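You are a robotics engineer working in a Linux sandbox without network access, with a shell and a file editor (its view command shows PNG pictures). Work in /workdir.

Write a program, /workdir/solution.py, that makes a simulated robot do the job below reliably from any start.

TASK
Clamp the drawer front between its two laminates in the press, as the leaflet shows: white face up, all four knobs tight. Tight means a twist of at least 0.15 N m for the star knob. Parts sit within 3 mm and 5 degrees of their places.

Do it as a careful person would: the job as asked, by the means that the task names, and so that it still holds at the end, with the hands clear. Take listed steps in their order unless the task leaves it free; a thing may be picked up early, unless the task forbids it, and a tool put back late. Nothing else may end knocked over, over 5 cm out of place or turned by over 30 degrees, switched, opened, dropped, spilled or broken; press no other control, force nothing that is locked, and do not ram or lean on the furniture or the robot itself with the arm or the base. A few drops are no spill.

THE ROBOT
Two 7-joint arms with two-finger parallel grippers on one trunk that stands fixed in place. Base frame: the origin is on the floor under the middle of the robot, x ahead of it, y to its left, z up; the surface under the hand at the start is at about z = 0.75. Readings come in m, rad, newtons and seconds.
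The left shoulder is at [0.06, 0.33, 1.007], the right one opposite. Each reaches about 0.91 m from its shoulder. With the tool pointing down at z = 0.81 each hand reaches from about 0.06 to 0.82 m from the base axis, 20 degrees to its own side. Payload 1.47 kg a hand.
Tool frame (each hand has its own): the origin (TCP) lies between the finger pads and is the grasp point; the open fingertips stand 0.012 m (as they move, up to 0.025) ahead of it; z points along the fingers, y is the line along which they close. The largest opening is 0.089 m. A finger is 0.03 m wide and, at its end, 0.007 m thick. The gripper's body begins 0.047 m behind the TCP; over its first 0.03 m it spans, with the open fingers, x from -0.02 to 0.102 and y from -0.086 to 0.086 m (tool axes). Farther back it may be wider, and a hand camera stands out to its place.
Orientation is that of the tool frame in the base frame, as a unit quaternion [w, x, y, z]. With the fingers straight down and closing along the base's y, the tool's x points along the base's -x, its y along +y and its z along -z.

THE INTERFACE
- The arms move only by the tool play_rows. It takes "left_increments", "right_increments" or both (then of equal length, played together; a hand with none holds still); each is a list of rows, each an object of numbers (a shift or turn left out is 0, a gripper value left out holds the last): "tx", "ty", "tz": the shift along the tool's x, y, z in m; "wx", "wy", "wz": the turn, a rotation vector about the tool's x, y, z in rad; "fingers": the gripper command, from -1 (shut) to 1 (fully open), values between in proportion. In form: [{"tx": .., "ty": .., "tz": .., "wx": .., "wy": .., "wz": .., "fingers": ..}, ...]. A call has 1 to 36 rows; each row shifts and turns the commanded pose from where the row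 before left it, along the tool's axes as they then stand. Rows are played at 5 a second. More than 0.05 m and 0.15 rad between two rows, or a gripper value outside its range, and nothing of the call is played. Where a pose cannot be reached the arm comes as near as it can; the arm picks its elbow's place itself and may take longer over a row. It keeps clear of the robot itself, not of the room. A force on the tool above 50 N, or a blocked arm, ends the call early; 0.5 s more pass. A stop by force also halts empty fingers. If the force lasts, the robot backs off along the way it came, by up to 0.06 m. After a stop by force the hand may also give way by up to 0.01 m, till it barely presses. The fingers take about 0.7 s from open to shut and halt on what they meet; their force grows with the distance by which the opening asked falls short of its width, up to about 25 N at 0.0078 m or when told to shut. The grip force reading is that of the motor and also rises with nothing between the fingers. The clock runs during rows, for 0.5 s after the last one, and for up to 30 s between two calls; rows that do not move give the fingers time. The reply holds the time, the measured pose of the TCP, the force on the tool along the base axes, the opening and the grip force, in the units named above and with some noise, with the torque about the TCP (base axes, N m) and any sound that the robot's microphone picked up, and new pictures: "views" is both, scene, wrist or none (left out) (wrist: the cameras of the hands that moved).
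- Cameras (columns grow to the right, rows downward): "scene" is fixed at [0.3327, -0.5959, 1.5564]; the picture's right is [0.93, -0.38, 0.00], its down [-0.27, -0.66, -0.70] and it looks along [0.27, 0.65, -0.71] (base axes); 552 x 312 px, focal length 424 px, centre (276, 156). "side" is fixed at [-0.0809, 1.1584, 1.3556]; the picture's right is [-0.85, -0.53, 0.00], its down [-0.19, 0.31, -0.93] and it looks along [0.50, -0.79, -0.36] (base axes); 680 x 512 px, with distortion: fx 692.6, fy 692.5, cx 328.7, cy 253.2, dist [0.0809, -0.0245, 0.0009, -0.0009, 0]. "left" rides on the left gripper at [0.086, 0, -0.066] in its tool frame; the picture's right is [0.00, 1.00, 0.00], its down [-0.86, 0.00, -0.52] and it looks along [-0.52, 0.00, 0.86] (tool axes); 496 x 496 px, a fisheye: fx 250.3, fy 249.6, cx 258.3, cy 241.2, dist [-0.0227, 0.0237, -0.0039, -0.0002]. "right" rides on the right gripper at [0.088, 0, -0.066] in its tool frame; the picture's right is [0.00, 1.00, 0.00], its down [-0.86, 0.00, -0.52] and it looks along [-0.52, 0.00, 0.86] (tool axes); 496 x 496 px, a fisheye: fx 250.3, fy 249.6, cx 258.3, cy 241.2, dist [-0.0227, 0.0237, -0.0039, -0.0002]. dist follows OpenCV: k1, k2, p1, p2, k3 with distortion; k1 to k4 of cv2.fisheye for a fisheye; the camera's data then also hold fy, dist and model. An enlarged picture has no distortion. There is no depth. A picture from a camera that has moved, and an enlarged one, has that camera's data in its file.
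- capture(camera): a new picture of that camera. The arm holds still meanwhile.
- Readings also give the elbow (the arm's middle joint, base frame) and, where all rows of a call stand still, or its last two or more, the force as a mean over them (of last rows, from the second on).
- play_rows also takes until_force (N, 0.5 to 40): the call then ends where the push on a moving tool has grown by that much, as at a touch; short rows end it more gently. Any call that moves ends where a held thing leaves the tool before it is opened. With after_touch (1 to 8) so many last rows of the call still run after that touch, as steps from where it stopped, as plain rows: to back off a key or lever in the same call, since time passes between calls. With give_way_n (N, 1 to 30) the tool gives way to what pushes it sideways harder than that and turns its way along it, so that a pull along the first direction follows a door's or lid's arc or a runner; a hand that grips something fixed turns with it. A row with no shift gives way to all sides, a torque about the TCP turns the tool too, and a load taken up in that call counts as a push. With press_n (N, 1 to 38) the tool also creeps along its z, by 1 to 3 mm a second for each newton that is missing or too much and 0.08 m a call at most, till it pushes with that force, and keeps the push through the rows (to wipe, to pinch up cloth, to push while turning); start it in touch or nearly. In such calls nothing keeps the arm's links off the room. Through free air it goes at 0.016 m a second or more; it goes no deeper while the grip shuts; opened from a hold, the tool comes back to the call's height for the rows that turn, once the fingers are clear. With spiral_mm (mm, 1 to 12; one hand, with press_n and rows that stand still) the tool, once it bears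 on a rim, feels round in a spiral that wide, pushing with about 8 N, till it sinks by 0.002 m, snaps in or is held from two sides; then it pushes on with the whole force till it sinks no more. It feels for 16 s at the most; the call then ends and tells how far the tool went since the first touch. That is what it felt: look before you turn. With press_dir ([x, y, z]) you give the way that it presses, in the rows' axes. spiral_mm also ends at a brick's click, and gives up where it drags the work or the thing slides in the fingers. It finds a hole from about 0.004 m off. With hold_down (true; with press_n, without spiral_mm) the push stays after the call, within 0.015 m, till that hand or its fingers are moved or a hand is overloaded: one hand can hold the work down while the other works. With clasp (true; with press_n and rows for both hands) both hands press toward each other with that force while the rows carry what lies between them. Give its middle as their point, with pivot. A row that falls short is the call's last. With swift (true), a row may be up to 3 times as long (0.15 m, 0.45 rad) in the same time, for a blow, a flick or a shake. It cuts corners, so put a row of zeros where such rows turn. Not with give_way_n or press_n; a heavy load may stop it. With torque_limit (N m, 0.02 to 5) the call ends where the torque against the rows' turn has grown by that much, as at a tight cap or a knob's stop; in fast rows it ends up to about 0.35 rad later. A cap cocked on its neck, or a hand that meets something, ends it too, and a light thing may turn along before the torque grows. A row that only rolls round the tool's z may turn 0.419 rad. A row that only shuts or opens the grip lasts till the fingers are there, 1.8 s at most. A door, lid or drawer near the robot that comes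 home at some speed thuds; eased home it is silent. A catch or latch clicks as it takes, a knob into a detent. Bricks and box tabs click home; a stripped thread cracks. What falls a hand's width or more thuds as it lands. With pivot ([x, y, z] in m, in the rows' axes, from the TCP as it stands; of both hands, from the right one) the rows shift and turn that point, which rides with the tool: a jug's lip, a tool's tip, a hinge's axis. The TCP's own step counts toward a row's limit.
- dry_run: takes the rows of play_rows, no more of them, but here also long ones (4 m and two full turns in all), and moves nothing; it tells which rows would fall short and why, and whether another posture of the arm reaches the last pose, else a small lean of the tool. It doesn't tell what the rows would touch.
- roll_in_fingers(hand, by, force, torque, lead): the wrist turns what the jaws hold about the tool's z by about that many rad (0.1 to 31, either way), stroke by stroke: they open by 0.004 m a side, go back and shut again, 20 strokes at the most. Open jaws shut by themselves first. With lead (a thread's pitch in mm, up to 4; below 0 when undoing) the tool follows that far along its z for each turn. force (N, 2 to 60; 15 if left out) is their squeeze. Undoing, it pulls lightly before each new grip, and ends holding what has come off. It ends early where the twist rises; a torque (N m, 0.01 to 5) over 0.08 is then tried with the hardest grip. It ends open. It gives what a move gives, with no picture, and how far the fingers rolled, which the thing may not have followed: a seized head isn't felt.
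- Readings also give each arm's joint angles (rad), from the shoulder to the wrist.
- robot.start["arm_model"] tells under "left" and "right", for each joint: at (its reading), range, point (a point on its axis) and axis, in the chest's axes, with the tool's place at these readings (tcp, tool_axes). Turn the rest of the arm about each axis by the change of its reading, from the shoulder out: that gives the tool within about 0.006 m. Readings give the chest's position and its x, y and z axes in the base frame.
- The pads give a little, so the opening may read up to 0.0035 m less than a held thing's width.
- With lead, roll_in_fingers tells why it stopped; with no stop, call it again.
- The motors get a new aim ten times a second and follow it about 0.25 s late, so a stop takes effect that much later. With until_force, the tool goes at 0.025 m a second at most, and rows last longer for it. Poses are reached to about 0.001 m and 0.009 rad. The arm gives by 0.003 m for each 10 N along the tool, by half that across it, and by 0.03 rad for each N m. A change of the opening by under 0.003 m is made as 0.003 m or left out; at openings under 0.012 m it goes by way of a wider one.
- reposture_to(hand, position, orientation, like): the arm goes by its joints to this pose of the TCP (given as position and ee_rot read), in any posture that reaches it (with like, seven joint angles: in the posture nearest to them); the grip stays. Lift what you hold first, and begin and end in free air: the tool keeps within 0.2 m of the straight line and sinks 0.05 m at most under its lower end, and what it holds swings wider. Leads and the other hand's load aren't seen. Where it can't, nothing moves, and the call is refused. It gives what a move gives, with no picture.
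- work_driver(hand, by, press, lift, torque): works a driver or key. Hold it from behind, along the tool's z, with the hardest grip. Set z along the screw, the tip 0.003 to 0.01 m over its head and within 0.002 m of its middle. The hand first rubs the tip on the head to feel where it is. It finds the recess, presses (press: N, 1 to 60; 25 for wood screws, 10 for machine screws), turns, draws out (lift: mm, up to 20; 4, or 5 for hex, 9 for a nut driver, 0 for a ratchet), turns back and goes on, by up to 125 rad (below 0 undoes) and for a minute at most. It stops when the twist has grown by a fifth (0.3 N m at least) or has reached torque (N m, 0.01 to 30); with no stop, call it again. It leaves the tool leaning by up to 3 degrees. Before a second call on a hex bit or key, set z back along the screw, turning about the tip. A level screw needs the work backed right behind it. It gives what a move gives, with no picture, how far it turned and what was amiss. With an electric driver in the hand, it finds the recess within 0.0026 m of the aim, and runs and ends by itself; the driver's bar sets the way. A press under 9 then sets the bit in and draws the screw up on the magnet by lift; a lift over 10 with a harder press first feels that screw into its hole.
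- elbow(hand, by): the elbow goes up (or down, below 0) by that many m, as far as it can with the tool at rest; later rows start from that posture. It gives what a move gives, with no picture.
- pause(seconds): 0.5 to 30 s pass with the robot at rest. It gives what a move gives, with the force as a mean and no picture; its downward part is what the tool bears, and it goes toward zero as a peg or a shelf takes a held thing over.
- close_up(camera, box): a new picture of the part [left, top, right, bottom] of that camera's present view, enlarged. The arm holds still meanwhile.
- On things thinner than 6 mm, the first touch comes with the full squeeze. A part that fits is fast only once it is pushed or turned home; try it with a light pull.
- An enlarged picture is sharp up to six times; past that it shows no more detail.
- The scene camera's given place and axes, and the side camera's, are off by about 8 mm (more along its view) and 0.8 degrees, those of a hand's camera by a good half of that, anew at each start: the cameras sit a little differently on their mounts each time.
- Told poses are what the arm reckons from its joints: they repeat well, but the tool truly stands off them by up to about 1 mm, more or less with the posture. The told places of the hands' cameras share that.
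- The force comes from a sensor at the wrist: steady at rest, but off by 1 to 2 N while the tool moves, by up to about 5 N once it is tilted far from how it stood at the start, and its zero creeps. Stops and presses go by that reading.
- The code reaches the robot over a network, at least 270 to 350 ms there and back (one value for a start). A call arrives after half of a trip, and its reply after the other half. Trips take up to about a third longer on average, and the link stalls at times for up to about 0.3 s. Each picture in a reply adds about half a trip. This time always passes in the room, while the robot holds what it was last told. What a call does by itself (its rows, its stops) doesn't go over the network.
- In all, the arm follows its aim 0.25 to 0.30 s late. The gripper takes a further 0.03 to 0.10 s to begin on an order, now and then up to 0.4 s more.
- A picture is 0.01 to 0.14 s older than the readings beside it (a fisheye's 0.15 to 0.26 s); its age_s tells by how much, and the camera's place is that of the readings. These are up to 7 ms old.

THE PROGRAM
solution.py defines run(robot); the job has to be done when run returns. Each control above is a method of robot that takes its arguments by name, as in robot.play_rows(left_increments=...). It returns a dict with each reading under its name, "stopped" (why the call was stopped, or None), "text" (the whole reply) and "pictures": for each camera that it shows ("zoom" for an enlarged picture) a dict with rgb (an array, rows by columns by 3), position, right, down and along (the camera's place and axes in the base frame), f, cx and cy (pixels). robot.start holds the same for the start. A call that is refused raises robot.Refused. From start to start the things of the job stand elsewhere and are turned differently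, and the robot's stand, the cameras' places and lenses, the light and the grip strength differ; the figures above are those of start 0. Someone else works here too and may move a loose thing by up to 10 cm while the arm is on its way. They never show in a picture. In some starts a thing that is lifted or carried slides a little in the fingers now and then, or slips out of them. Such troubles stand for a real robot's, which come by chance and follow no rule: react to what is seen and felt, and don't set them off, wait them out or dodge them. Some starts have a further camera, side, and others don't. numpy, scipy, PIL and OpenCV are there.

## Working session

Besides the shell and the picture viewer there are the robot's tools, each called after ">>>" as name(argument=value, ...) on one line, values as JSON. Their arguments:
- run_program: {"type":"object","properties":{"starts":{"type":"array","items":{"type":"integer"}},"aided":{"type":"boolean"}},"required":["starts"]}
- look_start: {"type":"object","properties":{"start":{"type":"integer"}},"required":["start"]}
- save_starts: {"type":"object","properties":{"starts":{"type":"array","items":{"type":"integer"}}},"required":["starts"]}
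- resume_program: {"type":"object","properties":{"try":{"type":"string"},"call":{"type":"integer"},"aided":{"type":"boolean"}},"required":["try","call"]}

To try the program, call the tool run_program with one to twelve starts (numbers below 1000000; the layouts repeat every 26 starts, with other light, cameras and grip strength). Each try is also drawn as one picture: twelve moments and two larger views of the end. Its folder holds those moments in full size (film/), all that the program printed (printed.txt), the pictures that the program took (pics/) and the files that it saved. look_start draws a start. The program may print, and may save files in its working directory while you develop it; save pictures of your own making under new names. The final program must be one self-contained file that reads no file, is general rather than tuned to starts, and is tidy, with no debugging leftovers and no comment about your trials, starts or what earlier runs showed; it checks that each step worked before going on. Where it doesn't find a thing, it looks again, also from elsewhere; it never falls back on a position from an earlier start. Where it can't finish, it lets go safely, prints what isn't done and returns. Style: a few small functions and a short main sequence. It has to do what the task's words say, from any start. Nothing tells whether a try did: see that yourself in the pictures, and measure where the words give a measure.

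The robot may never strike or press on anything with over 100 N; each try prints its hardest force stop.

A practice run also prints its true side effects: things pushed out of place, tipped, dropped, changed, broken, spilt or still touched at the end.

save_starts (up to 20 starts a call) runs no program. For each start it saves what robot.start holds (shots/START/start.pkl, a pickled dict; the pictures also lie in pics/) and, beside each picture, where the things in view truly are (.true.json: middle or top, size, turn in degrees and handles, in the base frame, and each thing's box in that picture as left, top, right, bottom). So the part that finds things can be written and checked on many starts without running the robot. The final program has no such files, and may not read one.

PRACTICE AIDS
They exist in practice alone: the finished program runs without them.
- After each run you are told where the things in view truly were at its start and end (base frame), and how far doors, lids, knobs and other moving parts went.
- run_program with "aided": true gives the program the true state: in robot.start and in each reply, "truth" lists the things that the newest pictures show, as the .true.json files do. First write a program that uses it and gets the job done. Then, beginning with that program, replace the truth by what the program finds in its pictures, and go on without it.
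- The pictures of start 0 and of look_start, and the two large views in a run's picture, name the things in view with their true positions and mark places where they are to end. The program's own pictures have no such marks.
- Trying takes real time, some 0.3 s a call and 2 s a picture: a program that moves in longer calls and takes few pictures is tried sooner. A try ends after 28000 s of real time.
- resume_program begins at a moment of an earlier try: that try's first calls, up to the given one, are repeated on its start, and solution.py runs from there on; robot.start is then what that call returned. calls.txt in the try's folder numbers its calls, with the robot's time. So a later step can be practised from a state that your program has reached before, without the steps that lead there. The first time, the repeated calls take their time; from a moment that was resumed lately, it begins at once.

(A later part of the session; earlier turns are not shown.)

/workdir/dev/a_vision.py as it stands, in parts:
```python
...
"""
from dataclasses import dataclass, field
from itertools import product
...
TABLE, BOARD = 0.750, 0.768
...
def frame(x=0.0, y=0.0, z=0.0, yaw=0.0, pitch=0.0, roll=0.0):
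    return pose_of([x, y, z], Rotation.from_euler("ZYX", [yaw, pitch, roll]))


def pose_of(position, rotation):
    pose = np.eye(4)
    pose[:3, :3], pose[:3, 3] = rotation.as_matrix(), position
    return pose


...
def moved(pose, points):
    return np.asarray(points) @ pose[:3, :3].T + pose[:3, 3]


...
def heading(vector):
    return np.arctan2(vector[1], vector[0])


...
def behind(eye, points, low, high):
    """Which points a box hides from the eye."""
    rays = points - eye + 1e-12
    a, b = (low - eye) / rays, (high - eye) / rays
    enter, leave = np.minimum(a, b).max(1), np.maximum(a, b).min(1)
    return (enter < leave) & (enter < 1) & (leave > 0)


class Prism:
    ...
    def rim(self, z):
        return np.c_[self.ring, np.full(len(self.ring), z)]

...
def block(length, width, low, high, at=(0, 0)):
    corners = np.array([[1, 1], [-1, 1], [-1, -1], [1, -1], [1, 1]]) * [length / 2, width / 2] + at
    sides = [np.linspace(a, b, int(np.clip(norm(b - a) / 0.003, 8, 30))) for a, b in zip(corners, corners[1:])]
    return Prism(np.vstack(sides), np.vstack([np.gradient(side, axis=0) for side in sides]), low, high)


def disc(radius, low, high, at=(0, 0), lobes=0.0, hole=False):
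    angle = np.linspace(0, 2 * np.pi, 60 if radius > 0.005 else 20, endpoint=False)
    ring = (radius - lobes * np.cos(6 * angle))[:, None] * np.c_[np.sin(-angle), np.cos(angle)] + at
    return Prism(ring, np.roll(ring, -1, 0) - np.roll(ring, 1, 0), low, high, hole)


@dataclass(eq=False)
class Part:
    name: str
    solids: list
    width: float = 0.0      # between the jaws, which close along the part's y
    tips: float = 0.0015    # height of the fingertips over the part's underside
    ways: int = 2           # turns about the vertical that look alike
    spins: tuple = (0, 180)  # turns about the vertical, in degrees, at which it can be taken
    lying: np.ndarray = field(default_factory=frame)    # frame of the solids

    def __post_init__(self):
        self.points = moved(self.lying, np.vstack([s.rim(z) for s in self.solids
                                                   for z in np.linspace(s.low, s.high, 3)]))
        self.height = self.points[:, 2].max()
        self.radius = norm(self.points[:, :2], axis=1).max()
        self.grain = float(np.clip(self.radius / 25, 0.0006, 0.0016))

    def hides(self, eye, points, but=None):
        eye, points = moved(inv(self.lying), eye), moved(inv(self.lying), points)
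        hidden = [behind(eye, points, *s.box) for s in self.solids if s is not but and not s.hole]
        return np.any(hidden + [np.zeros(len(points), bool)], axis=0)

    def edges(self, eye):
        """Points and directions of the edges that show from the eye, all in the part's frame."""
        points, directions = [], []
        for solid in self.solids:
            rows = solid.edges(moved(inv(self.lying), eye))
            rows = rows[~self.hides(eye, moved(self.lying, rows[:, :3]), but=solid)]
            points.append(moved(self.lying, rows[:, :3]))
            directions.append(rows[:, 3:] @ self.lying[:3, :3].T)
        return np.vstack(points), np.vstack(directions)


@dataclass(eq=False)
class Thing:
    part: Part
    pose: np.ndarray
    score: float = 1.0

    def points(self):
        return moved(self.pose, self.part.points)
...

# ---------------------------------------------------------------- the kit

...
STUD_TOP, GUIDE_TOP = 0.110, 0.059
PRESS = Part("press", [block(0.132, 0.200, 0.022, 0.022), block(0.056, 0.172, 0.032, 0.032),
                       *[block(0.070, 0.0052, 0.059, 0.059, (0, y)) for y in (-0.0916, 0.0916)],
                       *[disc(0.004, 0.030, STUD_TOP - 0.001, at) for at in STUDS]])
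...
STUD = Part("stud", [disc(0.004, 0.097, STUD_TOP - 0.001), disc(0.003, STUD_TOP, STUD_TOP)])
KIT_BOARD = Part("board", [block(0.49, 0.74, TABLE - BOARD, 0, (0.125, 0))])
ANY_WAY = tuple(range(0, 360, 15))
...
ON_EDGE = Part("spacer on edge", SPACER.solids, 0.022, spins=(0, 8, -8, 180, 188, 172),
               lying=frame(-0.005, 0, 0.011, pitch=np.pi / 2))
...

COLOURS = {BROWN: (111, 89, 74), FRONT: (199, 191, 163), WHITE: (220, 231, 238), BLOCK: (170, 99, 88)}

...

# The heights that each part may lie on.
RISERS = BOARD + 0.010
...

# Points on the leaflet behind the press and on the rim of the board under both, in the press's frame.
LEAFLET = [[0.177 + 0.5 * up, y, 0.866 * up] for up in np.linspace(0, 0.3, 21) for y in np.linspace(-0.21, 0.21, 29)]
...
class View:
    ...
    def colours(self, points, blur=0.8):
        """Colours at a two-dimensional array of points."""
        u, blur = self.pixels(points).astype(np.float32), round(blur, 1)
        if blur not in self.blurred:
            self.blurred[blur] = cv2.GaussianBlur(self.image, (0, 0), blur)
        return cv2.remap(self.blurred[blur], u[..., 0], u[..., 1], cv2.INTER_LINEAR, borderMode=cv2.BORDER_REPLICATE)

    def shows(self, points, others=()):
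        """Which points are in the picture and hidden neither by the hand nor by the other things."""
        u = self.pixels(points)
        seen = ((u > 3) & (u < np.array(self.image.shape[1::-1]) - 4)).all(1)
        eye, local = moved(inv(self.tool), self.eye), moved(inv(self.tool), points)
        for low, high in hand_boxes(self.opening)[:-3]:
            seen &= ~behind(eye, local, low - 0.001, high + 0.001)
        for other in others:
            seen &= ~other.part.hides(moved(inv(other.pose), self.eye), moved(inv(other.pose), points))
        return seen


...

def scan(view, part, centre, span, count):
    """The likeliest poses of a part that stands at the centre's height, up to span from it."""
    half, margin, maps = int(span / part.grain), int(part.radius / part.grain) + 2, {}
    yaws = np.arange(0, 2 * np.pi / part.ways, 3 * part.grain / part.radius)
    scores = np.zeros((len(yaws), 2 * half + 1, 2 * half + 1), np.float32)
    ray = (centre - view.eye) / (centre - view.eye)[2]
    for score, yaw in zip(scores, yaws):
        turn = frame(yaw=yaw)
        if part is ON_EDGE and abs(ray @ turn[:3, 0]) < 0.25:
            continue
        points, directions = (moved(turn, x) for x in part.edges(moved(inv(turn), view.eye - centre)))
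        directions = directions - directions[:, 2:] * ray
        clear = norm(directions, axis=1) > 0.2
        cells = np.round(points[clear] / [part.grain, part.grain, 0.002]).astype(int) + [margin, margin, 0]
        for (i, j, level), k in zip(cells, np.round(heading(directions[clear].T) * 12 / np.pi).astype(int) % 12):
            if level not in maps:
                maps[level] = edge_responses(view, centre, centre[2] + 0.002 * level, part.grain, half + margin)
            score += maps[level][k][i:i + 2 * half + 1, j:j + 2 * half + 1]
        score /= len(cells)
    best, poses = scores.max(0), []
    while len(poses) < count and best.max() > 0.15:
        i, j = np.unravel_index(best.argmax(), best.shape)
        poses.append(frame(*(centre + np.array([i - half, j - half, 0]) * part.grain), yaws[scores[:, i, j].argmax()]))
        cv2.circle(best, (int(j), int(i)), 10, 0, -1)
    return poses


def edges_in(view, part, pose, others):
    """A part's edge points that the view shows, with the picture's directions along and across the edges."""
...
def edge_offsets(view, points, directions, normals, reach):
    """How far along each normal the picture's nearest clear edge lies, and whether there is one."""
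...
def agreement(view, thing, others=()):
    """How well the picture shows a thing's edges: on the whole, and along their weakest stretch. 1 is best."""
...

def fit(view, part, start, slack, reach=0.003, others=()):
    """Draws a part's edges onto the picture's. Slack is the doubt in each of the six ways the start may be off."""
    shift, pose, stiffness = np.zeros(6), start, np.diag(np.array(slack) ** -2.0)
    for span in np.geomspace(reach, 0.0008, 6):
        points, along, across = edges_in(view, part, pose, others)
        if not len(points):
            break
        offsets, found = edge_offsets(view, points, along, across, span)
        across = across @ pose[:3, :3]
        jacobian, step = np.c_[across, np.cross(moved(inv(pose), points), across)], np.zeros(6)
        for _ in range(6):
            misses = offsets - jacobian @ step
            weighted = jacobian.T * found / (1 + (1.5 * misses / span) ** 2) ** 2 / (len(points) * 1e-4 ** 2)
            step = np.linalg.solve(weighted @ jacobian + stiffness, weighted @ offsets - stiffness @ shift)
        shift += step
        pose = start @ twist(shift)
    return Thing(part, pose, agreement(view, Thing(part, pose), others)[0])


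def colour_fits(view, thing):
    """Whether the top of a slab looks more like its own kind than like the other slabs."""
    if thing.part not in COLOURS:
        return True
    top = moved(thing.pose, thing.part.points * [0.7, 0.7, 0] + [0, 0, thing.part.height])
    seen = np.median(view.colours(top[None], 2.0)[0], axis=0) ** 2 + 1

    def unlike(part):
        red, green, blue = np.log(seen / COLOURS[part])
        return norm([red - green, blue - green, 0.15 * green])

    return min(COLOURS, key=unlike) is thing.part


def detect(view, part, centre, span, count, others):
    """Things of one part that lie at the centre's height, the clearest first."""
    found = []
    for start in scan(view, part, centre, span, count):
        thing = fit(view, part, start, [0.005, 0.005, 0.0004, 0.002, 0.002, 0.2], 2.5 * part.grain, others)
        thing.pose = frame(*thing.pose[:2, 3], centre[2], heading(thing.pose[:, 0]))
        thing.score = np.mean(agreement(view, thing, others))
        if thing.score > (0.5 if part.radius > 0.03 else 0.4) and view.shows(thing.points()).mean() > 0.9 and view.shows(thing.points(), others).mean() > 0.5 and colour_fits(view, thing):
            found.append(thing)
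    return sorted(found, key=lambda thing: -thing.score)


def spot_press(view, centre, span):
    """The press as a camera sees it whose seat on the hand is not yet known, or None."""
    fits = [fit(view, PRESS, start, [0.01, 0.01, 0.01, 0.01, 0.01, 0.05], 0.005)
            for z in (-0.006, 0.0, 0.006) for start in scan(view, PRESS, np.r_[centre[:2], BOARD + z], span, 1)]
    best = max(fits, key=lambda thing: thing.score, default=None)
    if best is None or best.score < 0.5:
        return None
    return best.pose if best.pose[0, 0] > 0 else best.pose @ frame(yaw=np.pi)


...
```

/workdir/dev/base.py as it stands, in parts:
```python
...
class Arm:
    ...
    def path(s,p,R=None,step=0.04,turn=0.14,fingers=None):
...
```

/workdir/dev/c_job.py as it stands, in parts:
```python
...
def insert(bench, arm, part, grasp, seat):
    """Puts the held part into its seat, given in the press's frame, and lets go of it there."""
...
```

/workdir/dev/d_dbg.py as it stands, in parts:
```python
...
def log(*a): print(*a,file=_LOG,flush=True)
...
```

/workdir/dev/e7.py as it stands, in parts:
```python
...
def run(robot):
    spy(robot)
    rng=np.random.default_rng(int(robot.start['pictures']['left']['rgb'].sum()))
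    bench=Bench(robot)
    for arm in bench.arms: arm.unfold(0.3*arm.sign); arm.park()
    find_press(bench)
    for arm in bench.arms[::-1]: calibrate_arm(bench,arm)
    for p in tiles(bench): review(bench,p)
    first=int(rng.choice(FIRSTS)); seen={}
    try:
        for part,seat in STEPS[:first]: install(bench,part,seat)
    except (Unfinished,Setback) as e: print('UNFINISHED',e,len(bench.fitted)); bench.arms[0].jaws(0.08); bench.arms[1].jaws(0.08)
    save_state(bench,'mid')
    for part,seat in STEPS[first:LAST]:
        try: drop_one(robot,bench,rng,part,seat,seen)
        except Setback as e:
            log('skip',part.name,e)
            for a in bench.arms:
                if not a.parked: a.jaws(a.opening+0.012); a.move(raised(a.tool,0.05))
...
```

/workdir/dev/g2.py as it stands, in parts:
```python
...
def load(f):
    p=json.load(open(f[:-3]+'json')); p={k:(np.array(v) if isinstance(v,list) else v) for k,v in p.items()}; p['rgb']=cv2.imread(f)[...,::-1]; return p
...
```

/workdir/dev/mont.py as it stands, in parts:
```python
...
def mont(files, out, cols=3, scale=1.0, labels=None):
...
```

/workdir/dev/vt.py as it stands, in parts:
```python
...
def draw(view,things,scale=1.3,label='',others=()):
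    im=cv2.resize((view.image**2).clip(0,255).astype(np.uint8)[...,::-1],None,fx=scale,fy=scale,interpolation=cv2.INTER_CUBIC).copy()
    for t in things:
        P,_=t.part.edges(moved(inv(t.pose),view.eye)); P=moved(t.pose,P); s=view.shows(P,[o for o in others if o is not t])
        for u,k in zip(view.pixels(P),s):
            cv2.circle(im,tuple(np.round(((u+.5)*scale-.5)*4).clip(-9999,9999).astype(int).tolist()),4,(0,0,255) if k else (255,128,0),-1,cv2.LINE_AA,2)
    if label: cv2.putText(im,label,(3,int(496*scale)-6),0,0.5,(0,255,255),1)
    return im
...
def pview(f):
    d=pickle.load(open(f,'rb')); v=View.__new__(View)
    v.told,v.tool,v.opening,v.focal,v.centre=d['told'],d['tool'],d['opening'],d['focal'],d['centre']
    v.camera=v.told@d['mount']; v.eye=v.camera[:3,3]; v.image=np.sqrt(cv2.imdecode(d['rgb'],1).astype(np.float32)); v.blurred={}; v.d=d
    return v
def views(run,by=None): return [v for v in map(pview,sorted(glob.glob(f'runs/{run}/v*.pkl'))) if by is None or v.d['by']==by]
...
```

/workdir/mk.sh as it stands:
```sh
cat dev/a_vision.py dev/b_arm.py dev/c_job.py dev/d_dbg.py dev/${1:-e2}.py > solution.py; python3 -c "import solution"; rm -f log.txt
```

>>> run_program(starts=[57,63], aided=true)

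```text
start 57: the program ran to its end; ended at 118 s after 75 calls; force stops 0; side effects: none; picture: runs/021_start57/film.png
truly, at the start (base frame, m): brown backing laminate middle [0.605, 0.275, 0.779], turned 0.0 degrees; plywood drawer front middle [0.605, 0.361, 0.785], turned 0.0 degrees; white face laminate middle [0.605, 0.447, 0.779], turned 0.0 degrees; red pressing block middle [0.605, -0.045, 0.787], turned 0.0 degrees; clamping bar middle [0.605, -0.117, 0.777], turned 0.0 degrees; clamping bar middle [0.77, -0.203, 0.777], turned -44.0 degrees; steel spacer middle [0.456, -0.187, 0.755], turned -177.0 degrees; steel spacer middle [0.58, -0.181, 0.773], turned -64.0 degrees; steel spacer middle [0.611, -0.227, 0.773], turned -36.0 degrees; steel spacer middle [0.683, -0.198, 0.773], turned -54.0 degrees; star knob middle [0.725, 0.22, 0.779], turned -90.0 degrees; star knob middle [0.725, 0.15, 0.779], turned -90.0 degrees; star knob middle [0.705, 0.078, 0.779], turned 79.0 degrees; star knob middle [0.725, 0.01, 0.779], turned -90.0 degrees; laminate chip middle [0.39, -0.165, 0.751], turned -30.0 degrees; laminate press middle [0.595, 0.115, 0.823], turned -90.0 degrees
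truly, at the end (base frame, m): brown backing laminate middle [0.432, 0.274, 0.751], turned -72.0 degrees; plywood drawer front middle [0.605, 0.361, 0.785], turned 0.0 degrees; white face laminate middle [0.605, 0.447, 0.779], turned 0.0 degrees; red pressing block middle [0.605, -0.045, 0.787], turned 0.0 degrees; clamping bar middle [0.605, -0.117, 0.777], turned 0.0 degrees; clamping bar middle [0.77, -0.203, 0.777], turned -44.0 degrees; steel spacer middle [0.456, -0.187, 0.755], turned -177.0 degrees; steel spacer middle [0.58, -0.181, 0.773], turned -64.0 degrees; steel spacer middle [0.611, -0.227, 0.773], turned -36.0 degrees; steel spacer middle [0.683, -0.198, 0.773], turned -54.0 degrees; star knob middle [0.725, 0.22, 0.779], turned -90.0 degrees; star knob middle [0.725, 0.15, 0.779], turned -90.0 degrees; star knob middle [0.705, 0.078, 0.779], turned 79.0 degrees; star knob middle [0.725, 0.01, 0.779], turned -90.0 degrees; laminate press middle [0.595, 0.115, 0.823], turned -90.0 degrees; laminate chip middle [0.39, -0.165, 0.751], turned -30.0 degrees
truly, parts that move: grinder pad turns from 0 (shut) to 360 (open) degrees: 0 at the start, 0 to 0 on the way, 0 at the end
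gap 0.013 push 0 left 0.2 F [-3.3, 0.3, 15.7] w 0.0451 0.0477 False [0.403, 0.297, 0.751] y-69 t0
gap 0.013 push -0.002 left 0.3 F [-0.8, 0.4, 7.1] w 0.0466 0.0462 True [0.403, 0.297, 0.751] y-69 t0
gap 0.006 push 0 left 1.8 F [-1.6, -0.5, 9.3] w 0.0474 0.0462 True [0.403, 0.297, 0.751] y-69 t0
gap 0.006 push 0.002 left 2.1 F [0.0, -0.5, 9.5] w 0.0444 0.0466 False [0.402, 0.297, 0.751] y-69 t0
gap 0.013 push 0.002 left 0.3 F [-2.5, -0.8, 16.7] w 0.0462 0.0481 False [0.403, 0.297, 0.751] y-69 t0
drag 3 None [-0.5, 0.6, 2.7]
   error [ -4.6  -0.8   0.    0.    0.  -13.2]
drag 6 None [-0.8, 1.3, 6.2]
   error [-3.1 -1.1  0.   0.   0.  10.2]

start 63: the program ran to its end; ended at 124 s after 79 calls; force stops 0; side effects: none; picture: runs/021_start63/film.png
truly, at the start (base frame, m): brown backing laminate middle [0.605, 0.375, 0.779], turned 0.0 degrees; plywood drawer front middle [0.605, 0.461, 0.785], turned 0.0 degrees; white face laminate middle [0.605, 0.547, 0.779], turned 0.0 degrees; red pressing block middle [0.605, 0.055, 0.787], turned 0.0 degrees; clamping bar middle [0.605, -0.017, 0.777], turned 0.0 degrees; clamping bar middle [0.734, -0.128, 0.777], turned -88.0 degrees; steel spacer middle [0.556, -0.178, 0.755], turned 29.0 degrees; steel spacer middle [0.742, -0.032, 0.773], turned -139.0 degrees; steel spacer middle [0.664, -0.127, 0.773], turned -42.0 degrees; steel spacer middle [0.778, -0.087, 0.773], turned -174.0 degrees; star knob middle [0.725, 0.32, 0.779], turned -90.0 degrees; star knob middle [0.725, 0.25, 0.779], turned -90.0 degrees; star knob middle [0.71, 0.184, 0.779], turned 36.0 degrees; star knob middle [0.725, 0.11, 0.779], turned -90.0 degrees; laminate press middle [0.595, 0.215, 0.823], turned -90.0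 degrees; laminate chip middle [0.39, -0.065, 0.751], turned -30.0 degrees
truly, at the end (base frame, m): brown backing laminate middle [0.44, 0.377, 0.751], turned -69.0 degrees; plywood drawer front middle [0.605, 0.461, 0.785], turned 0.0 degrees; white face laminate middle [0.605, 0.547, 0.779], turned 0.0 degrees; red pressing block middle [0.605, 0.055, 0.787], turned 0.0 degrees; clamping bar middle [0.605, -0.017, 0.777], turned 0.0 degrees; clamping bar middle [0.734, -0.128, 0.777], turned -88.0 degrees; steel spacer middle [0.556, -0.178, 0.755], turned 29.0 degrees; steel spacer middle [0.742, -0.032, 0.773], turned -139.0 degrees; steel spacer middle [0.664, -0.127, 0.773], turned -42.0 degrees; steel spacer middle [0.778, -0.087, 0.773], turned -174.0 degrees; star knob middle [0.725, 0.32, 0.779], turned -90.0 degrees; star knob middle [0.725, 0.25, 0.779], turned -90.0 degrees; star knob middle [0.71, 0.184, 0.779], turned 36.0 degrees; star knob middle [0.725, 0.11, 0.779], turned -90.0 degrees; laminate press middle [0.595, 0.215, 0.823], turned -90.0 degrees; flat file middle [0.605, 0.625, 0.752], turned 3.0 degrees
truly, parts that move: grinder pad turns from 0 (shut) to 360 (open) degrees: 0 at the start, 0 to 0 on the way, 0 at the end
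gap 0.013 push 0 left 0.3 F [-2.2, -0.7, 14.4] w 0.048 0.0464 False [0.401, 0.394, 0.751] y-69 t0
gap 0.013 push -0.002 left 0.7 F [-0.7, -0.1, 7.0] w 0.0468 0.0464 True [0.402, 0.395, 0.751] y-69 t0
gap 0.006 push 0 left 1.9 F [-0.7, -0.8, 7.7] w 0.0475 0.0473 True [0.405, 0.396, 0.751] y-69 t0
gap 0.006 push 0.002 left 1.9 F [-0.4, -1.0, 11.1] w 0.048 0.0468 False [0.407, 0.397, 0.751] y-69 t0
gap 0.013 push 0.002 left 0.3 F [-2.7, -0.2, 7.0] w 0.0464 0.0468 True [0.413, 0.398, 0.751] y-69 t0
drag 3 None [-0.9, 0.7, 2.8]
   error [ -4.6  -0.8   0.    0.    0.  -12.2]
drag 6 None [-3.7, 1.3, 5.3]
   error [-5.1 -3.   0.   0.   0.  12.2]
```

```bash
cd /workdir && cat dev/mont.py; python3 - <<'E'
import sys; sys.path.insert(0,'dev')
from vt import *
ims=[]
for r,n in (('020_start7',None),):
    vs=views(r); print(len(vs),[ (i+1,v.d['by']) for i,v in enumerate(vs)][-10:])
v=views('020_start7')[-4:]
for x in v: ims.append(draw(x,[],0.8,x.d['by']))
for r,n in (('020_start3',65),('020_start3',66),('020_start3',67),('020_start18',48)): ims.append(draw(pview('runs/%s/v%03d.pkl'%(r,n)),[],0.8,'%s %d'%(r,n)))
mont(ims,'v/m1.png',4,1)
E
```

```text
import sys, cv2, numpy as np
def mont(files, out, cols=3, scale=1.0, labels=None):
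    ims=[cv2.imread(f) if isinstance(f,str) else f for f in files]
    ims=[cv2.resize(i,None,fx=scale,fy=scale,interpolation=cv2.INTER_AREA if scale<1 else cv2.INTER_CUBIC) for i in ims]
    h=max(i.shape[0] for i in ims); w=max(i.shape[1] for i in ims)
    rows=(len(ims)+cols-1)//cols
    M=np.zeros((rows*h,cols*w,3),np.uint8)
    for k,i in enumerate(ims):
        r,c=divmod(k,cols); M[r*h:r*h+i.shape[0],c*w:c*w+i.shape[1]]=i
        t=labels[k] if labels else (files[k][-22:] if isinstance(files[k],str) else str(k))
        cv2.putText(M,t,(c*w+3,r*h+14),0,0.45,(0,255,255),1)
    cv2.imwrite(out,M)
if __name__=='__main__':
    mont(sys.argv[4:],sys.argv[1],int(sys.argv[2]),float(sys.argv[3]))
38 [(29, 'look_again'), (30, 'in_hand'), (31, 'sight_press'), (32, 'confirm'), (33, 'look_again'), (34, 'in_hand'), (35, 'sight_press'), (36, 'confirm'), (37, 'look_again'), (38, 'look_again')]
```

View /workdir/v/m1.png

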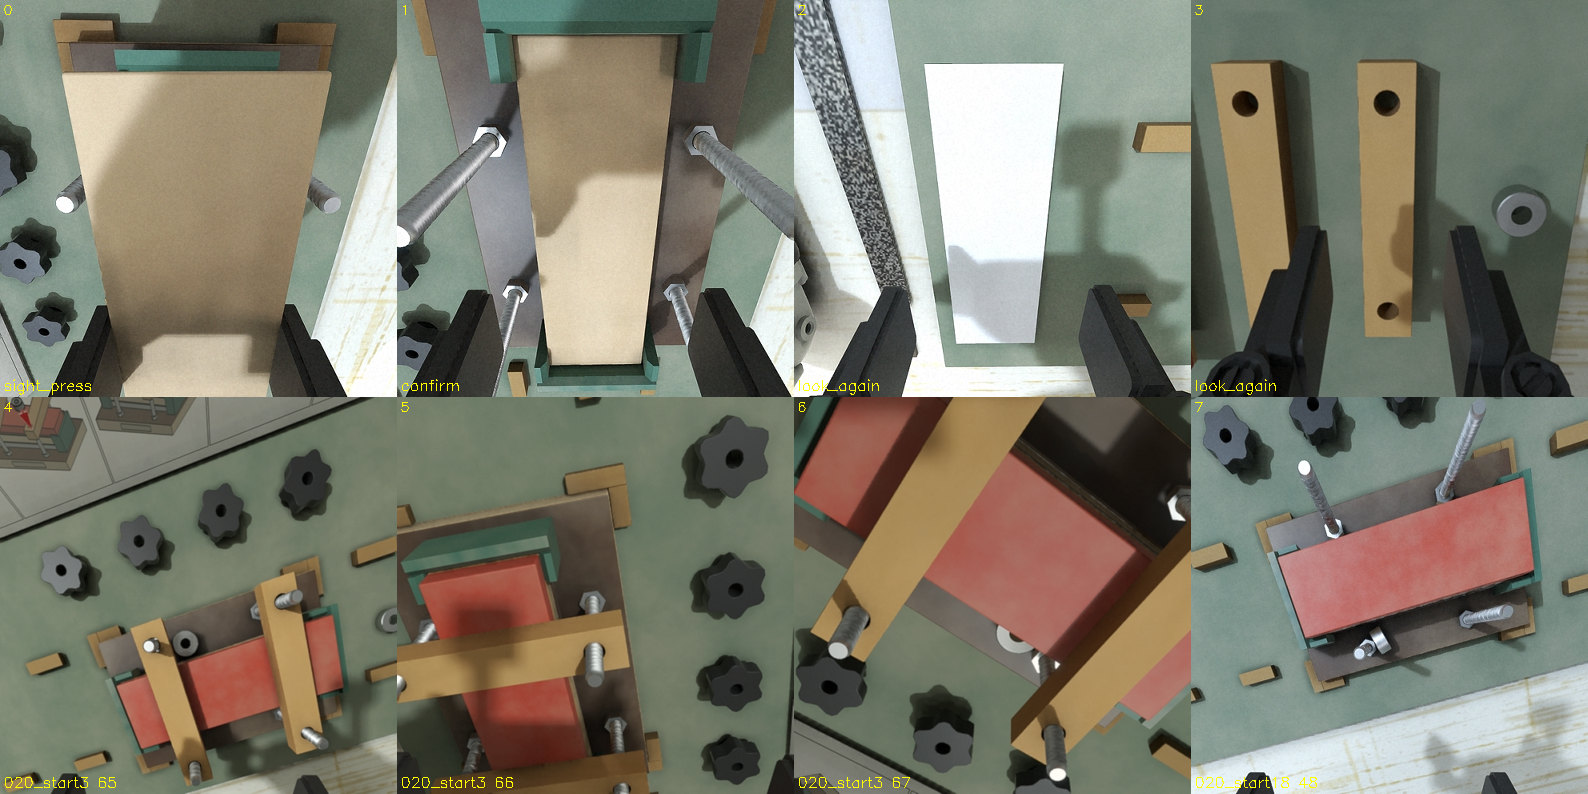

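```bash
cd /workdir && python3 - <<'E'
import sys; sys.path.insert(0,'dev')
from vt import *
def ortho(v,c,z,half,g=0.0004):
    n=int(half/g); x,y=np.mgrid[n:-n-1:-1,n:-n-1:-1]*g
    im=(v.colours(np.dstack([x+c[0],y+c[1],np.full(x.shape,z)]),0.5)**2).clip(0,255).astype(np.uint8)[...,::-1].copy()
    for k in np.arange(-half,half+1e-6,0.02):
        u=int(round(n-k/g)); cv2.line(im,(u,0),(u,8),(0,255,255)); cv2.line(im,(0,u),(8,u),(0,255,255)); cv2.putText(im,'%d'%round(k*1e3),(u-8,20),0,0.3,(0,255,255)); cv2.putText(im,'%d'%round(k*1e3),(10,u+3),0,0.3,(0,255,255))
        for j in np.arange(-half,half+1e-6,0.02): cv2.circle(im,(u,int(round(n-j/g))),1,(0,0,255),-1)
    return im
vs=views('020_start3'); 
c=[v for v in vs if v.d['by']=='calibrate_arm']
ims=[ortho(c[8],(0.595,0.115),0.827,0.12,0.00045)]
for v in vs[40:]:
    if norm(v.eye[:2]-[0.6,-0.05])<0.04 and v.eye[2]>1.0 and len(ims)<2: ims.append(ortho(v,(0.595,0.115-0.16),0.778,0.12,0.00045)); print(v.eye)
ims.append(ortho(c[8],(0.595,0.115),0.790,0.12,0.00045))
mont(ims,'v/m1.png',3,1)
E
```

```text
[ 0.6008 -0.0558  1.0461]
```

View /workdir/v/m1.png

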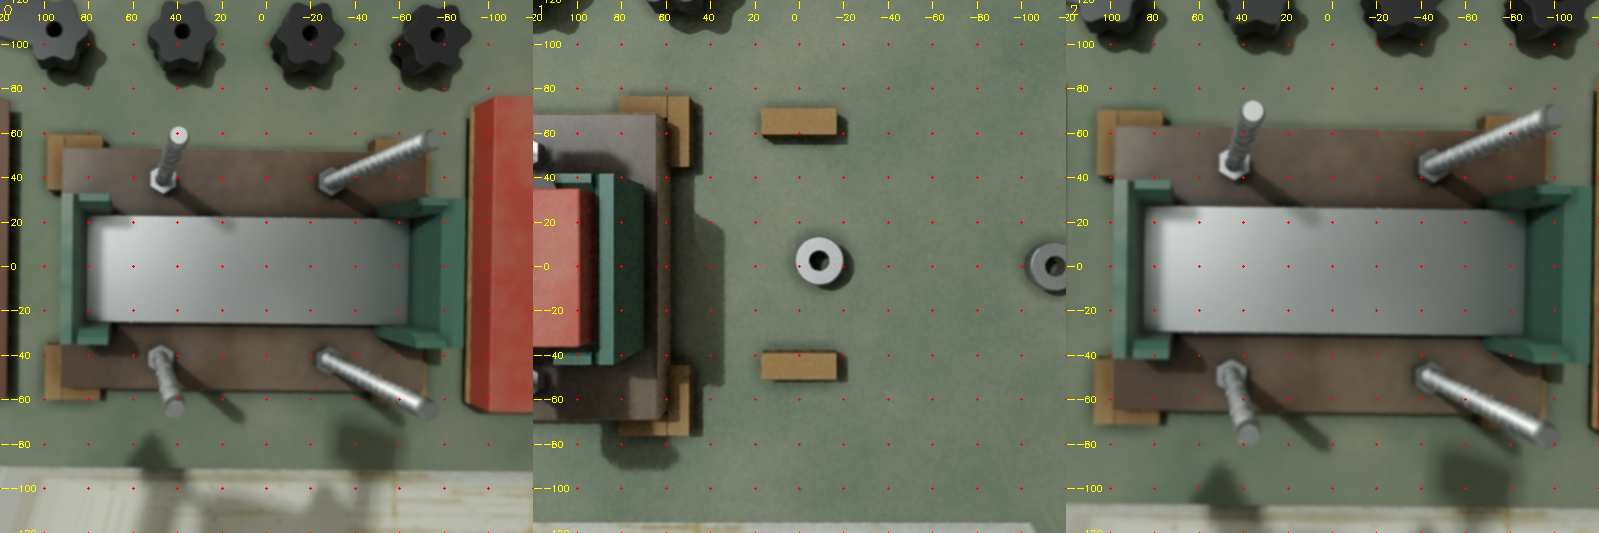

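```bash
cd /workdir && python3 - <<'E'
def sub(f,a,b):
    s=open(f).read(); assert s.count(a)==1,(f,a,s.count(a)); open(f,'w').write(s.replace(a,b))
def between(f,a,b,new):
    s=open(f).read(); i=s.index(a); j=s.index(b,i); open(f,'w').write(s[:i]+new+s[j:])
A='dev/a_vision.py'
sub(A,"from dataclasses import dataclass, field","from dataclasses import dataclass")
between(A,"@dataclass(eq=False)\nclass Part:","# ---------------------------------------------------------------- the kit",'''@dataclass(eq=False)
class Part:
    name: str
    solids: list
    width: float = 0.0      # between the jaws, which close along the part's y
    tips: float = 0.0       # height of the fingertips over the part's underside
    ways: int = 2           # turns about its z that look alike
    rests: tuple = ()       # pitch and roll of the ways it may lie after a fall

    def __post_init__(self):
        self.points = np.vstack([s.rim(z) for s in self.solids for z in np.linspace(s.low, s.high, 3)])
        self.height, self.radius = self.points[:, 2].max(), norm(self.points[:, :2], axis=1).max()
        self.grain = float(np.clip(self.radius / 25, 0.0006, 0.0016))
        self.round = self.ways > 2
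        self.spins = [frame(yaw=np.radians(spin)) for spin in range(0, 360, 15 if self.round else 180)]

    def hides(self, eye, points, but=None):
        hidden = [behind(eye, points, *s.box) for s in self.solids if s is not but and not s.hole]
        return np.any(hidden + [np.zeros(len(points), bool)], axis=0)

    def edges(self, eye):
        """Points and directions of the edges that show from the eye, all in the part's frame."""
        rows = [(solid, solid.edges(eye)) for solid in self.solids]
        rows = np.vstack([edge[~self.hides(eye, edge[:, :3], but=solid)] for solid, edge in rows])
        return rows[:, :3], rows[:, 3:]


@dataclass(eq=False)
class Thing:
    part: Part
    pose: np.ndarray
    score: float = 1.0

    def points(self):
        return moved(self.pose, self.part.points)

    def middle(self):
        return moved(self.pose, [0, 0, self.part.height / 2])

    def hides(self, eye, points):
        return self.part.hides(moved(inv(self.pose), eye), moved(inv(self.pose), points))

    def holds_middle_of(self, other):
        room = np.ptp(self.part.points, axis=0) / 2 + 0.004
        return (abs((other.middle() - self.middle()) @ self.pose[:3, :3]) < room).all()


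''')
between(A,"KIT_BOARD = Part(","COLOURS = {",'''RISER_PLACES = [(0.010, y) for y in (0.160, 0.246, 0.332, -0.160)]
KIT_BOARD = Part("board", [block(0.49, 0.74, TABLE - BOARD, 0, (0.125, 0))])
FIXTURES = Part("risers, stops and cheeks", [
    *[block(0.012, 0.034, 0, 0.010, (x + side, y)) for x, y in RISER_PLACES for side in (-0.055, 0.055)],
    *[block(0.032, 0.032, 0, 0.010, at) for at in product((-0.061, 0.061), (-0.095, 0.095))],
    *[block(0.006, 0.022, 0.022, GUIDE_TOP, at) for at in product((-0.032, 0.032), (-0.081, 0.081))]])

PROPPED = ((0.3, 0), (0, 0.35), (0.6, 0), (0, 0.8))
BROWN = Part("brown laminate", [block(0.170, 0.056, 0, 0.0015)], 0.056, -0.003, rests=PROPPED)
FRONT = Part("drawer front", [block(0.170, 0.056, 0, 0.015)], 0.056, 0.003, rests=PROPPED)
WHITE = Part("white laminate", [block(0.170, 0.056, 0, 0.0015)], 0.056, -0.003, rests=PROPPED)
BLOCK = Part("red block", [block(0.170, 0.056, 0, 0.018)], 0.056, 0.004, rests=PROPPED)
BAR = Part("bar", [block(0.126, 0.022, 0, 0.018), *[disc(0.0047, 0, 0.018, (x, 0), hole=True) for x in (-0.048, 0.048)]],
           0.022, 0.004, rests=((0, 1.57), (0.35, 0), (0.35, 1.57), (0, 0.7)))
SPACER = Part("spacer", [disc(0.011, 0, 0.010), disc(0.0047, 0, 0.010, hole=True)],
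              0.022, 0.0015, 60, rests=((1.57, 0), (0.6, 0)))
KNOB = Part("knob", [disc(0.0168, 0.010, 0.022, lobes=0.0022), disc(0.010, 0, 0.010), disc(0.0046, 0, 0.022, hole=True)],
            0.038, 0.008, 6, rests=((3.14, 0), (0.77, 0), (1.57, 0), (2.6, 0)))

''')
between(A,"# The heights that each part","# Points on the leaflet",'''# The heights that each part lies on when nothing has disturbed it.
RISERS = BOARD + 0.010
LEVELS = {**dict.fromkeys(COLOURS, [RISERS]), **dict.fromkeys((BAR, SPACER, KNOB), [BOARD, TABLE])}

''')
sub(A,"seen &= ~other.part.hides(moved(inv(other.pose), self.eye), moved(inv(other.pose), points))","seen &= ~other.hides(self.eye, points)")
between(A,"def scan(view","    for score, yaw in zip",'''def scan(view, part, centre, span, count, tilt=frame()):
    """The likeliest poses of a part with that tilt at the centre's height, up to span from it."""
    half, margin, maps = int(span / part.grain), int(norm(part.points, axis=1).max() / part.grain) + 2, {}
    yaws = np.arange(0, 2 * np.pi / (part.ways if abs(tilt[2, 2]) > 0.999 else 1), 3 * part.grain / part.radius)
    scores = np.zeros((len(yaws), 2 * half + 1, 2 * half + 1), np.float32)
    ray = (centre - view.eye) / (centre - view.eye)[2]
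''')
sub(A,'''        turn = frame(yaw=yaw)
        if part is ON_EDGE and abs(ray @ turn[:3, 0]) < 0.25:
            continue
''','''        turn = frame(yaw=yaw) @ tilt
''')
sub(A,'''        poses.append(frame(*(centre + np.array([i - half, j - half, 0]) * part.grain), yaws[scores[:, i, j].argmax()]))
''','''        place = centre + np.array([i - half, j - half, 0]) * part.grain
        poses.append(frame(*place, yaws[scores[:, i, j].argmax()]) @ tilt)
''')
between(A,"def fit(view","def colour_fits",'''def fit(views, part, start, slack, reach=0.003, others=()):
    """Draws a part's edges onto the pictures'. Slack is the doubt in the start along and about the base's axes."""
    shift, pose, stiffness = np.zeros(6), start, np.diag(np.array(slack) ** -2.0)
    for span in np.geomspace(reach, 0.0008, 6):
        rows = [np.zeros((0, 8))]
        for view in views:
            points, along, across = edges_in(view, part, pose, others)
            if len(points):
                offsets, found = edge_offsets(view, points, along, across, span)
                rows.append(np.c_[across, np.cross(points - pose[:3, 3], across), offsets, found / len(found)])
        rows, step = np.vstack(rows), np.zeros(6)
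        jacobian, offsets, weights = rows[:, :6], rows[:, 6], rows[:, 7] / 1e-4 ** 2
        for _ in range(6):
            weighted = jacobian.T * weights / (1 + (1.5 * (offsets - jacobian @ step) / span) ** 2) ** 2
            step = np.linalg.solve(weighted @ jacobian + stiffness, weighted @ offsets - stiffness @ shift)
        shift += step
        pose = pose_of(start[:3, 3] + shift[:3], Rotation.from_rotvec(shift[3:]) * Rotation.from_matrix(start[:3, :3]))
    return Thing(part, pose, np.mean([agreement(view, Thing(part, pose), others)[0] for view in views]))


''')
between(A,"def detect(view","def spot_press",'''def detect(view, part, centre, span, count, others, tilt=frame()):
    """Things of one part that lie with that tilt at the centre's height, the clearest first."""
    found = []
    for start in scan(view, part, centre, span, count, tilt):
        seen = fit([view], part, start, [0.005, 0.005, 0.0004, 0.002, 0.002, 0.2], 2.5 * part.grain, others).pose
        thing = Thing(part, frame(*seen[:2, 3], centre[2], heading((seen @ inv(tilt))[:, 0])) @ tilt)
        thing.score = np.mean(agreement(view, thing, others))
        whole = view.shows(thing.points()).mean() > 0.9 and view.shows(thing.points(), others).mean() > 0.5
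        if thing.score > (0.4 if part.round else 0.5) and whole and colour_fits(view, thing):
            found.append(thing)
    return sorted(found, key=lambda thing: -thing.score)


def distinct(things):
    """The clearest things, without those that share a place with a clearer one."""
    kept = []
    for thing in sorted(things, key=lambda thing: -thing.score):
        if not any(thing.holds_middle_of(other) or other.holds_middle_of(thing) for other in kept):
            kept.append(thing)
    return kept


ADRIFT = [0.01, 0.01, 0.01, 0.2, 0.2, 0.2]


def guesses(view, part, centre, span, others):
    """Poses, at any height and tilt, that one view suggests for a part."""
    levels = np.arange(TABLE + 0.008, 0.885, 0.6 * part.grain / part.radius)
    starts = [start for (pitch, roll), z in product([(0, 0), *part.rests], levels)
              for start in scan(view, part, np.r_[centre[:2], z], span, 5 if part.round else 2, frame(0, 0, 0, 0, pitch, roll))]
    return sorted((fit([view], part, start, ADRIFT, 3 * part.grain, others) for start in starts), key=lambda t: -t.score)


''')
sub(A,"fits = [fit(view, PRESS,","fits = [fit([view], PRESS,")
E
cat > dev/l1.py <<'E'
from vt import *
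import re
P={p.name:p for p in LEVELS}; KEY={BROWN:'brown',FRONT:'plywood',WHITE:'white',BLOCK:'red',BAR:'clamping',SPACER:'spacer',KNOB:'star'}
def things(tr): return tr.get('things',tr) if isinstance(tr,dict) else (tr or [])
def cases():
    out=[]
    for f in sorted(glob.glob('runs/020_start*/log.txt')):
        r=f.split('/')[1]
        for l in open(f):
            m=re.match(r'DROP (.*?) (hover|travel).*-> \[(.*)\] yaw (\S+) tilt (\S+) v (\d+)',l)
            if m:
                d=pickle.load(open(f'runs/{r}/mid.pkl','rb')); c=np.array(m[3].split(),float)
                out.append(dict(run=r,part=P[m[1]],rel=c,c=c+d['press'][:3,3],tilt=float(m[5]),n=int(m[6]),press=d['press'],stack=[Thing(P[n],d['press']@p) for n,p,s in d['fitted']]))
    return out
def vs(c): return [pview('runs/%s/v%03d.pkl'%(c['run'],c['n']+k)) for k in range(3)]
if __name__=='__main__':
    C=[c for c in cases() if 10<c['tilt']<170 or (c['tilt']>170 and c['part'] is KNOB) or (c['rel'][2]>0.02 and c['part'] is not KNOB and c['rel'][2]<0.085)]
    k=int(sys.argv[1]); out=[]
    for c in C[k::2]:
        V=vs(c); others=[Thing(KIT_BOARD,c['press']),Thing(PRESS,c['press'])]+c['stack']; t0=time.time()
        G=guesses(V[0],c['part'],c['c']+[0.02,0.02,0],0.11,others)
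        def good(t):
            ray=(c['c']-V[0].eye); ray/=norm(ray); d=t.middle()-c['c']
            return norm(d-(d@ray)*ray)<0.003 and abs(d@ray)<0.03 and min(abs(np.degrees(np.arccos(s*t.pose[2,2].clip(-1,1)))-c['tilt']) for s in ((1,) if c['part'] is KNOB else (1,-1)))<20
        r=[i for i,t in enumerate(G) if good(t)]
        print(c['run'][9:],c['n'],c['part'].name,c['rel'],c['tilt'],'n',len(G),'best %.2f'%G[0].score,'good',[(i,round(float(G[i].score),2),int(1e3*(G[i].middle()-c['c'])[2])) for i in r[:3]],'%.0fs'%(time.time()-t0),flush=True)
        out.append((c['run'],c['n'],[(t.pose,t.score) for t in G]))
    pickle.dump(out,open(f'/tmp/g{k}.pkl','wb'))
E
export OMP_NUM_THREADS=1 OPENBLAS_NUM_THREADS=1; python3 dev/l1.py 0 > /tmp/o1 2>&1 & OMP_NUM_THREADS=1 OPENBLAS_NUM_THREADS=1 python3 dev/l1.py 1 > /tmp/o2 2>&1; wait; cat /tmp/o1 /tmp/o2
```

```text
1 65 spacer [ 0.103 -0.033  0.01 ] 90.0 n 60 best 0.93 good [] 6s
10 63 spacer [0.049 0.046 0.033] 0.0 n 60 best 0.98 good [(0, 0.98, -7), (1, 0.98, -7), (4, 0.89, -1)] 6s
11 55 spacer [ 0.139 -0.257  0.01 ] 90.0 n 60 best 0.97 good [] 6s
18 48 spacer [-0.044  0.032  0.032] 90.0 n 60 best 0.92 good [(3, 0.76, -4)] 6s
18 63 spacer [ 0.049 -0.046  0.033] 0.0 n 60 best 0.97 good [(0, 0.97, -6), (4, 0.88, -1), (12, 0.74, 26)] 7s
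18 83 knob [ 0.12  -0.006  0.011] 180.0 n 150 best 0.91 good [(1, 0.78, -6), (2, 0.75, 2)] 20s
2 86 knob [0.086 0.039 0.011] 180.0 n 150 best 0.89 good [(0, 0.89, -19), (4, 0.76, 1)] 20s
3 70 spacer [ 0.069 -0.287  0.01 ] 90.0 n 60 best 0.96 good [(18, 0.77, -16), (38, 0.63, -17)] 6s
4 66 spacer [-0.014 -0.167  0.01 ] 90.0 n 60 best 0.98 good [(59, 0.0, -21)] 6s
4 82 knob [0.087 0.011 0.011] 180.0 n 150 best 0.90 good [(0, 0.9, -15), (9, 0.71, 5), (18, 0.61, 22)] 19s
5 44 bar [-0.013 -0.162  0.018] 89.0 n 90 best 0.95 good [(0, 0.95, -1), (1, 0.95, -1), (3, 0.95, 0)] 15s
9 46 bar [ 0.003 -0.174  0.037] 0.0 n 90 best 0.93 good [(0, 0.93, 0), (3, 0.91, 0), (4, 0.91, 0)] 14s
9 61 spacer [ 0.042 -0.059  0.03 ] 21.0 n 60 best 0.96 good [(12, 0.79, -6)] 6s
9 81 knob [0.052 0.042 0.116] 33.0 n 150 best 0.78 good [(0, 0.78, 0), (1, 0.76, -3), (41, 0.41, -1)] 19s
10 53 spacer [0.012 0.017 0.073] 0.0 n 60 best 0.92 good [(36, 0.0, -12)] 6s
10 84 knob [0.118 0.003 0.014] 44.0 n 150 best 0.80 good [(10, 0.58, 1), (11, 0.58, -2)] 19s
11 85 knob [0.108 0.026 0.014] 43.0 n 150 best 0.72 good [(4, 0.7, -4), (5, 0.69, 0)] 20s
18 58 spacer [0.049 0.045 0.033] 0.0 n 60 best 0.96 good [(0, 0.96, -6), (1, 0.92, -3), (2, 0.9, -1)] 6s
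18 68 knob [ 0.156 -0.023  0.011] 180.0 n 150 best 0.91 good [(0, 0.91, -18), (4, 0.74, 4), (20, 0.66, 28)] 19s
2 75 knob [-0.028 -0.029  0.082] 46.0 n 150 best 0.74 good [(12, 0.5, 5)] 18s
3 65 spacer [0.042 0.023 0.027] 0.0 n 60 best 0.95 good [(0, 0.95, -3), (2, 0.88, 2), (4, 0.85, 2)] 6s
4 51 bar [0.014 0.01  0.077] 0.0 n 90 best 0.91 good [(0, 0.91, 0), (1, 0.91, 0), (2, 0.89, 0)] 15s
4 71 spacer [0.049 0.045 0.033] 0.0 n 60 best 0.97 good [(0, 0.97, -2), (1, 0.97, 0), (2, 0.97, 0)] 6s
4 87 knob [ 0.152 -0.153  0.011] 180.0 n 150 best 0.92 good [(0, 0.92, -19), (3, 0.74, 1)] 19s
9 41 bar [-0.001  0.047  0.079] 6.0 n 90 best 0.80 good [(0, 0.8, 0), (1, 0.8, 1), (2, 0.8, 1)] 15s
9 56 spacer [ 0.004 -0.136  0.033] 0.0 n 60 best 0.98 good [(0, 0.98, -10), (1, 0.98, -7), (2, 0.98, -10)] 6s
9 66 spacer [-0.006 -0.121  0.01 ] 90.0 n 60 best 0.97 good [] 6s
```

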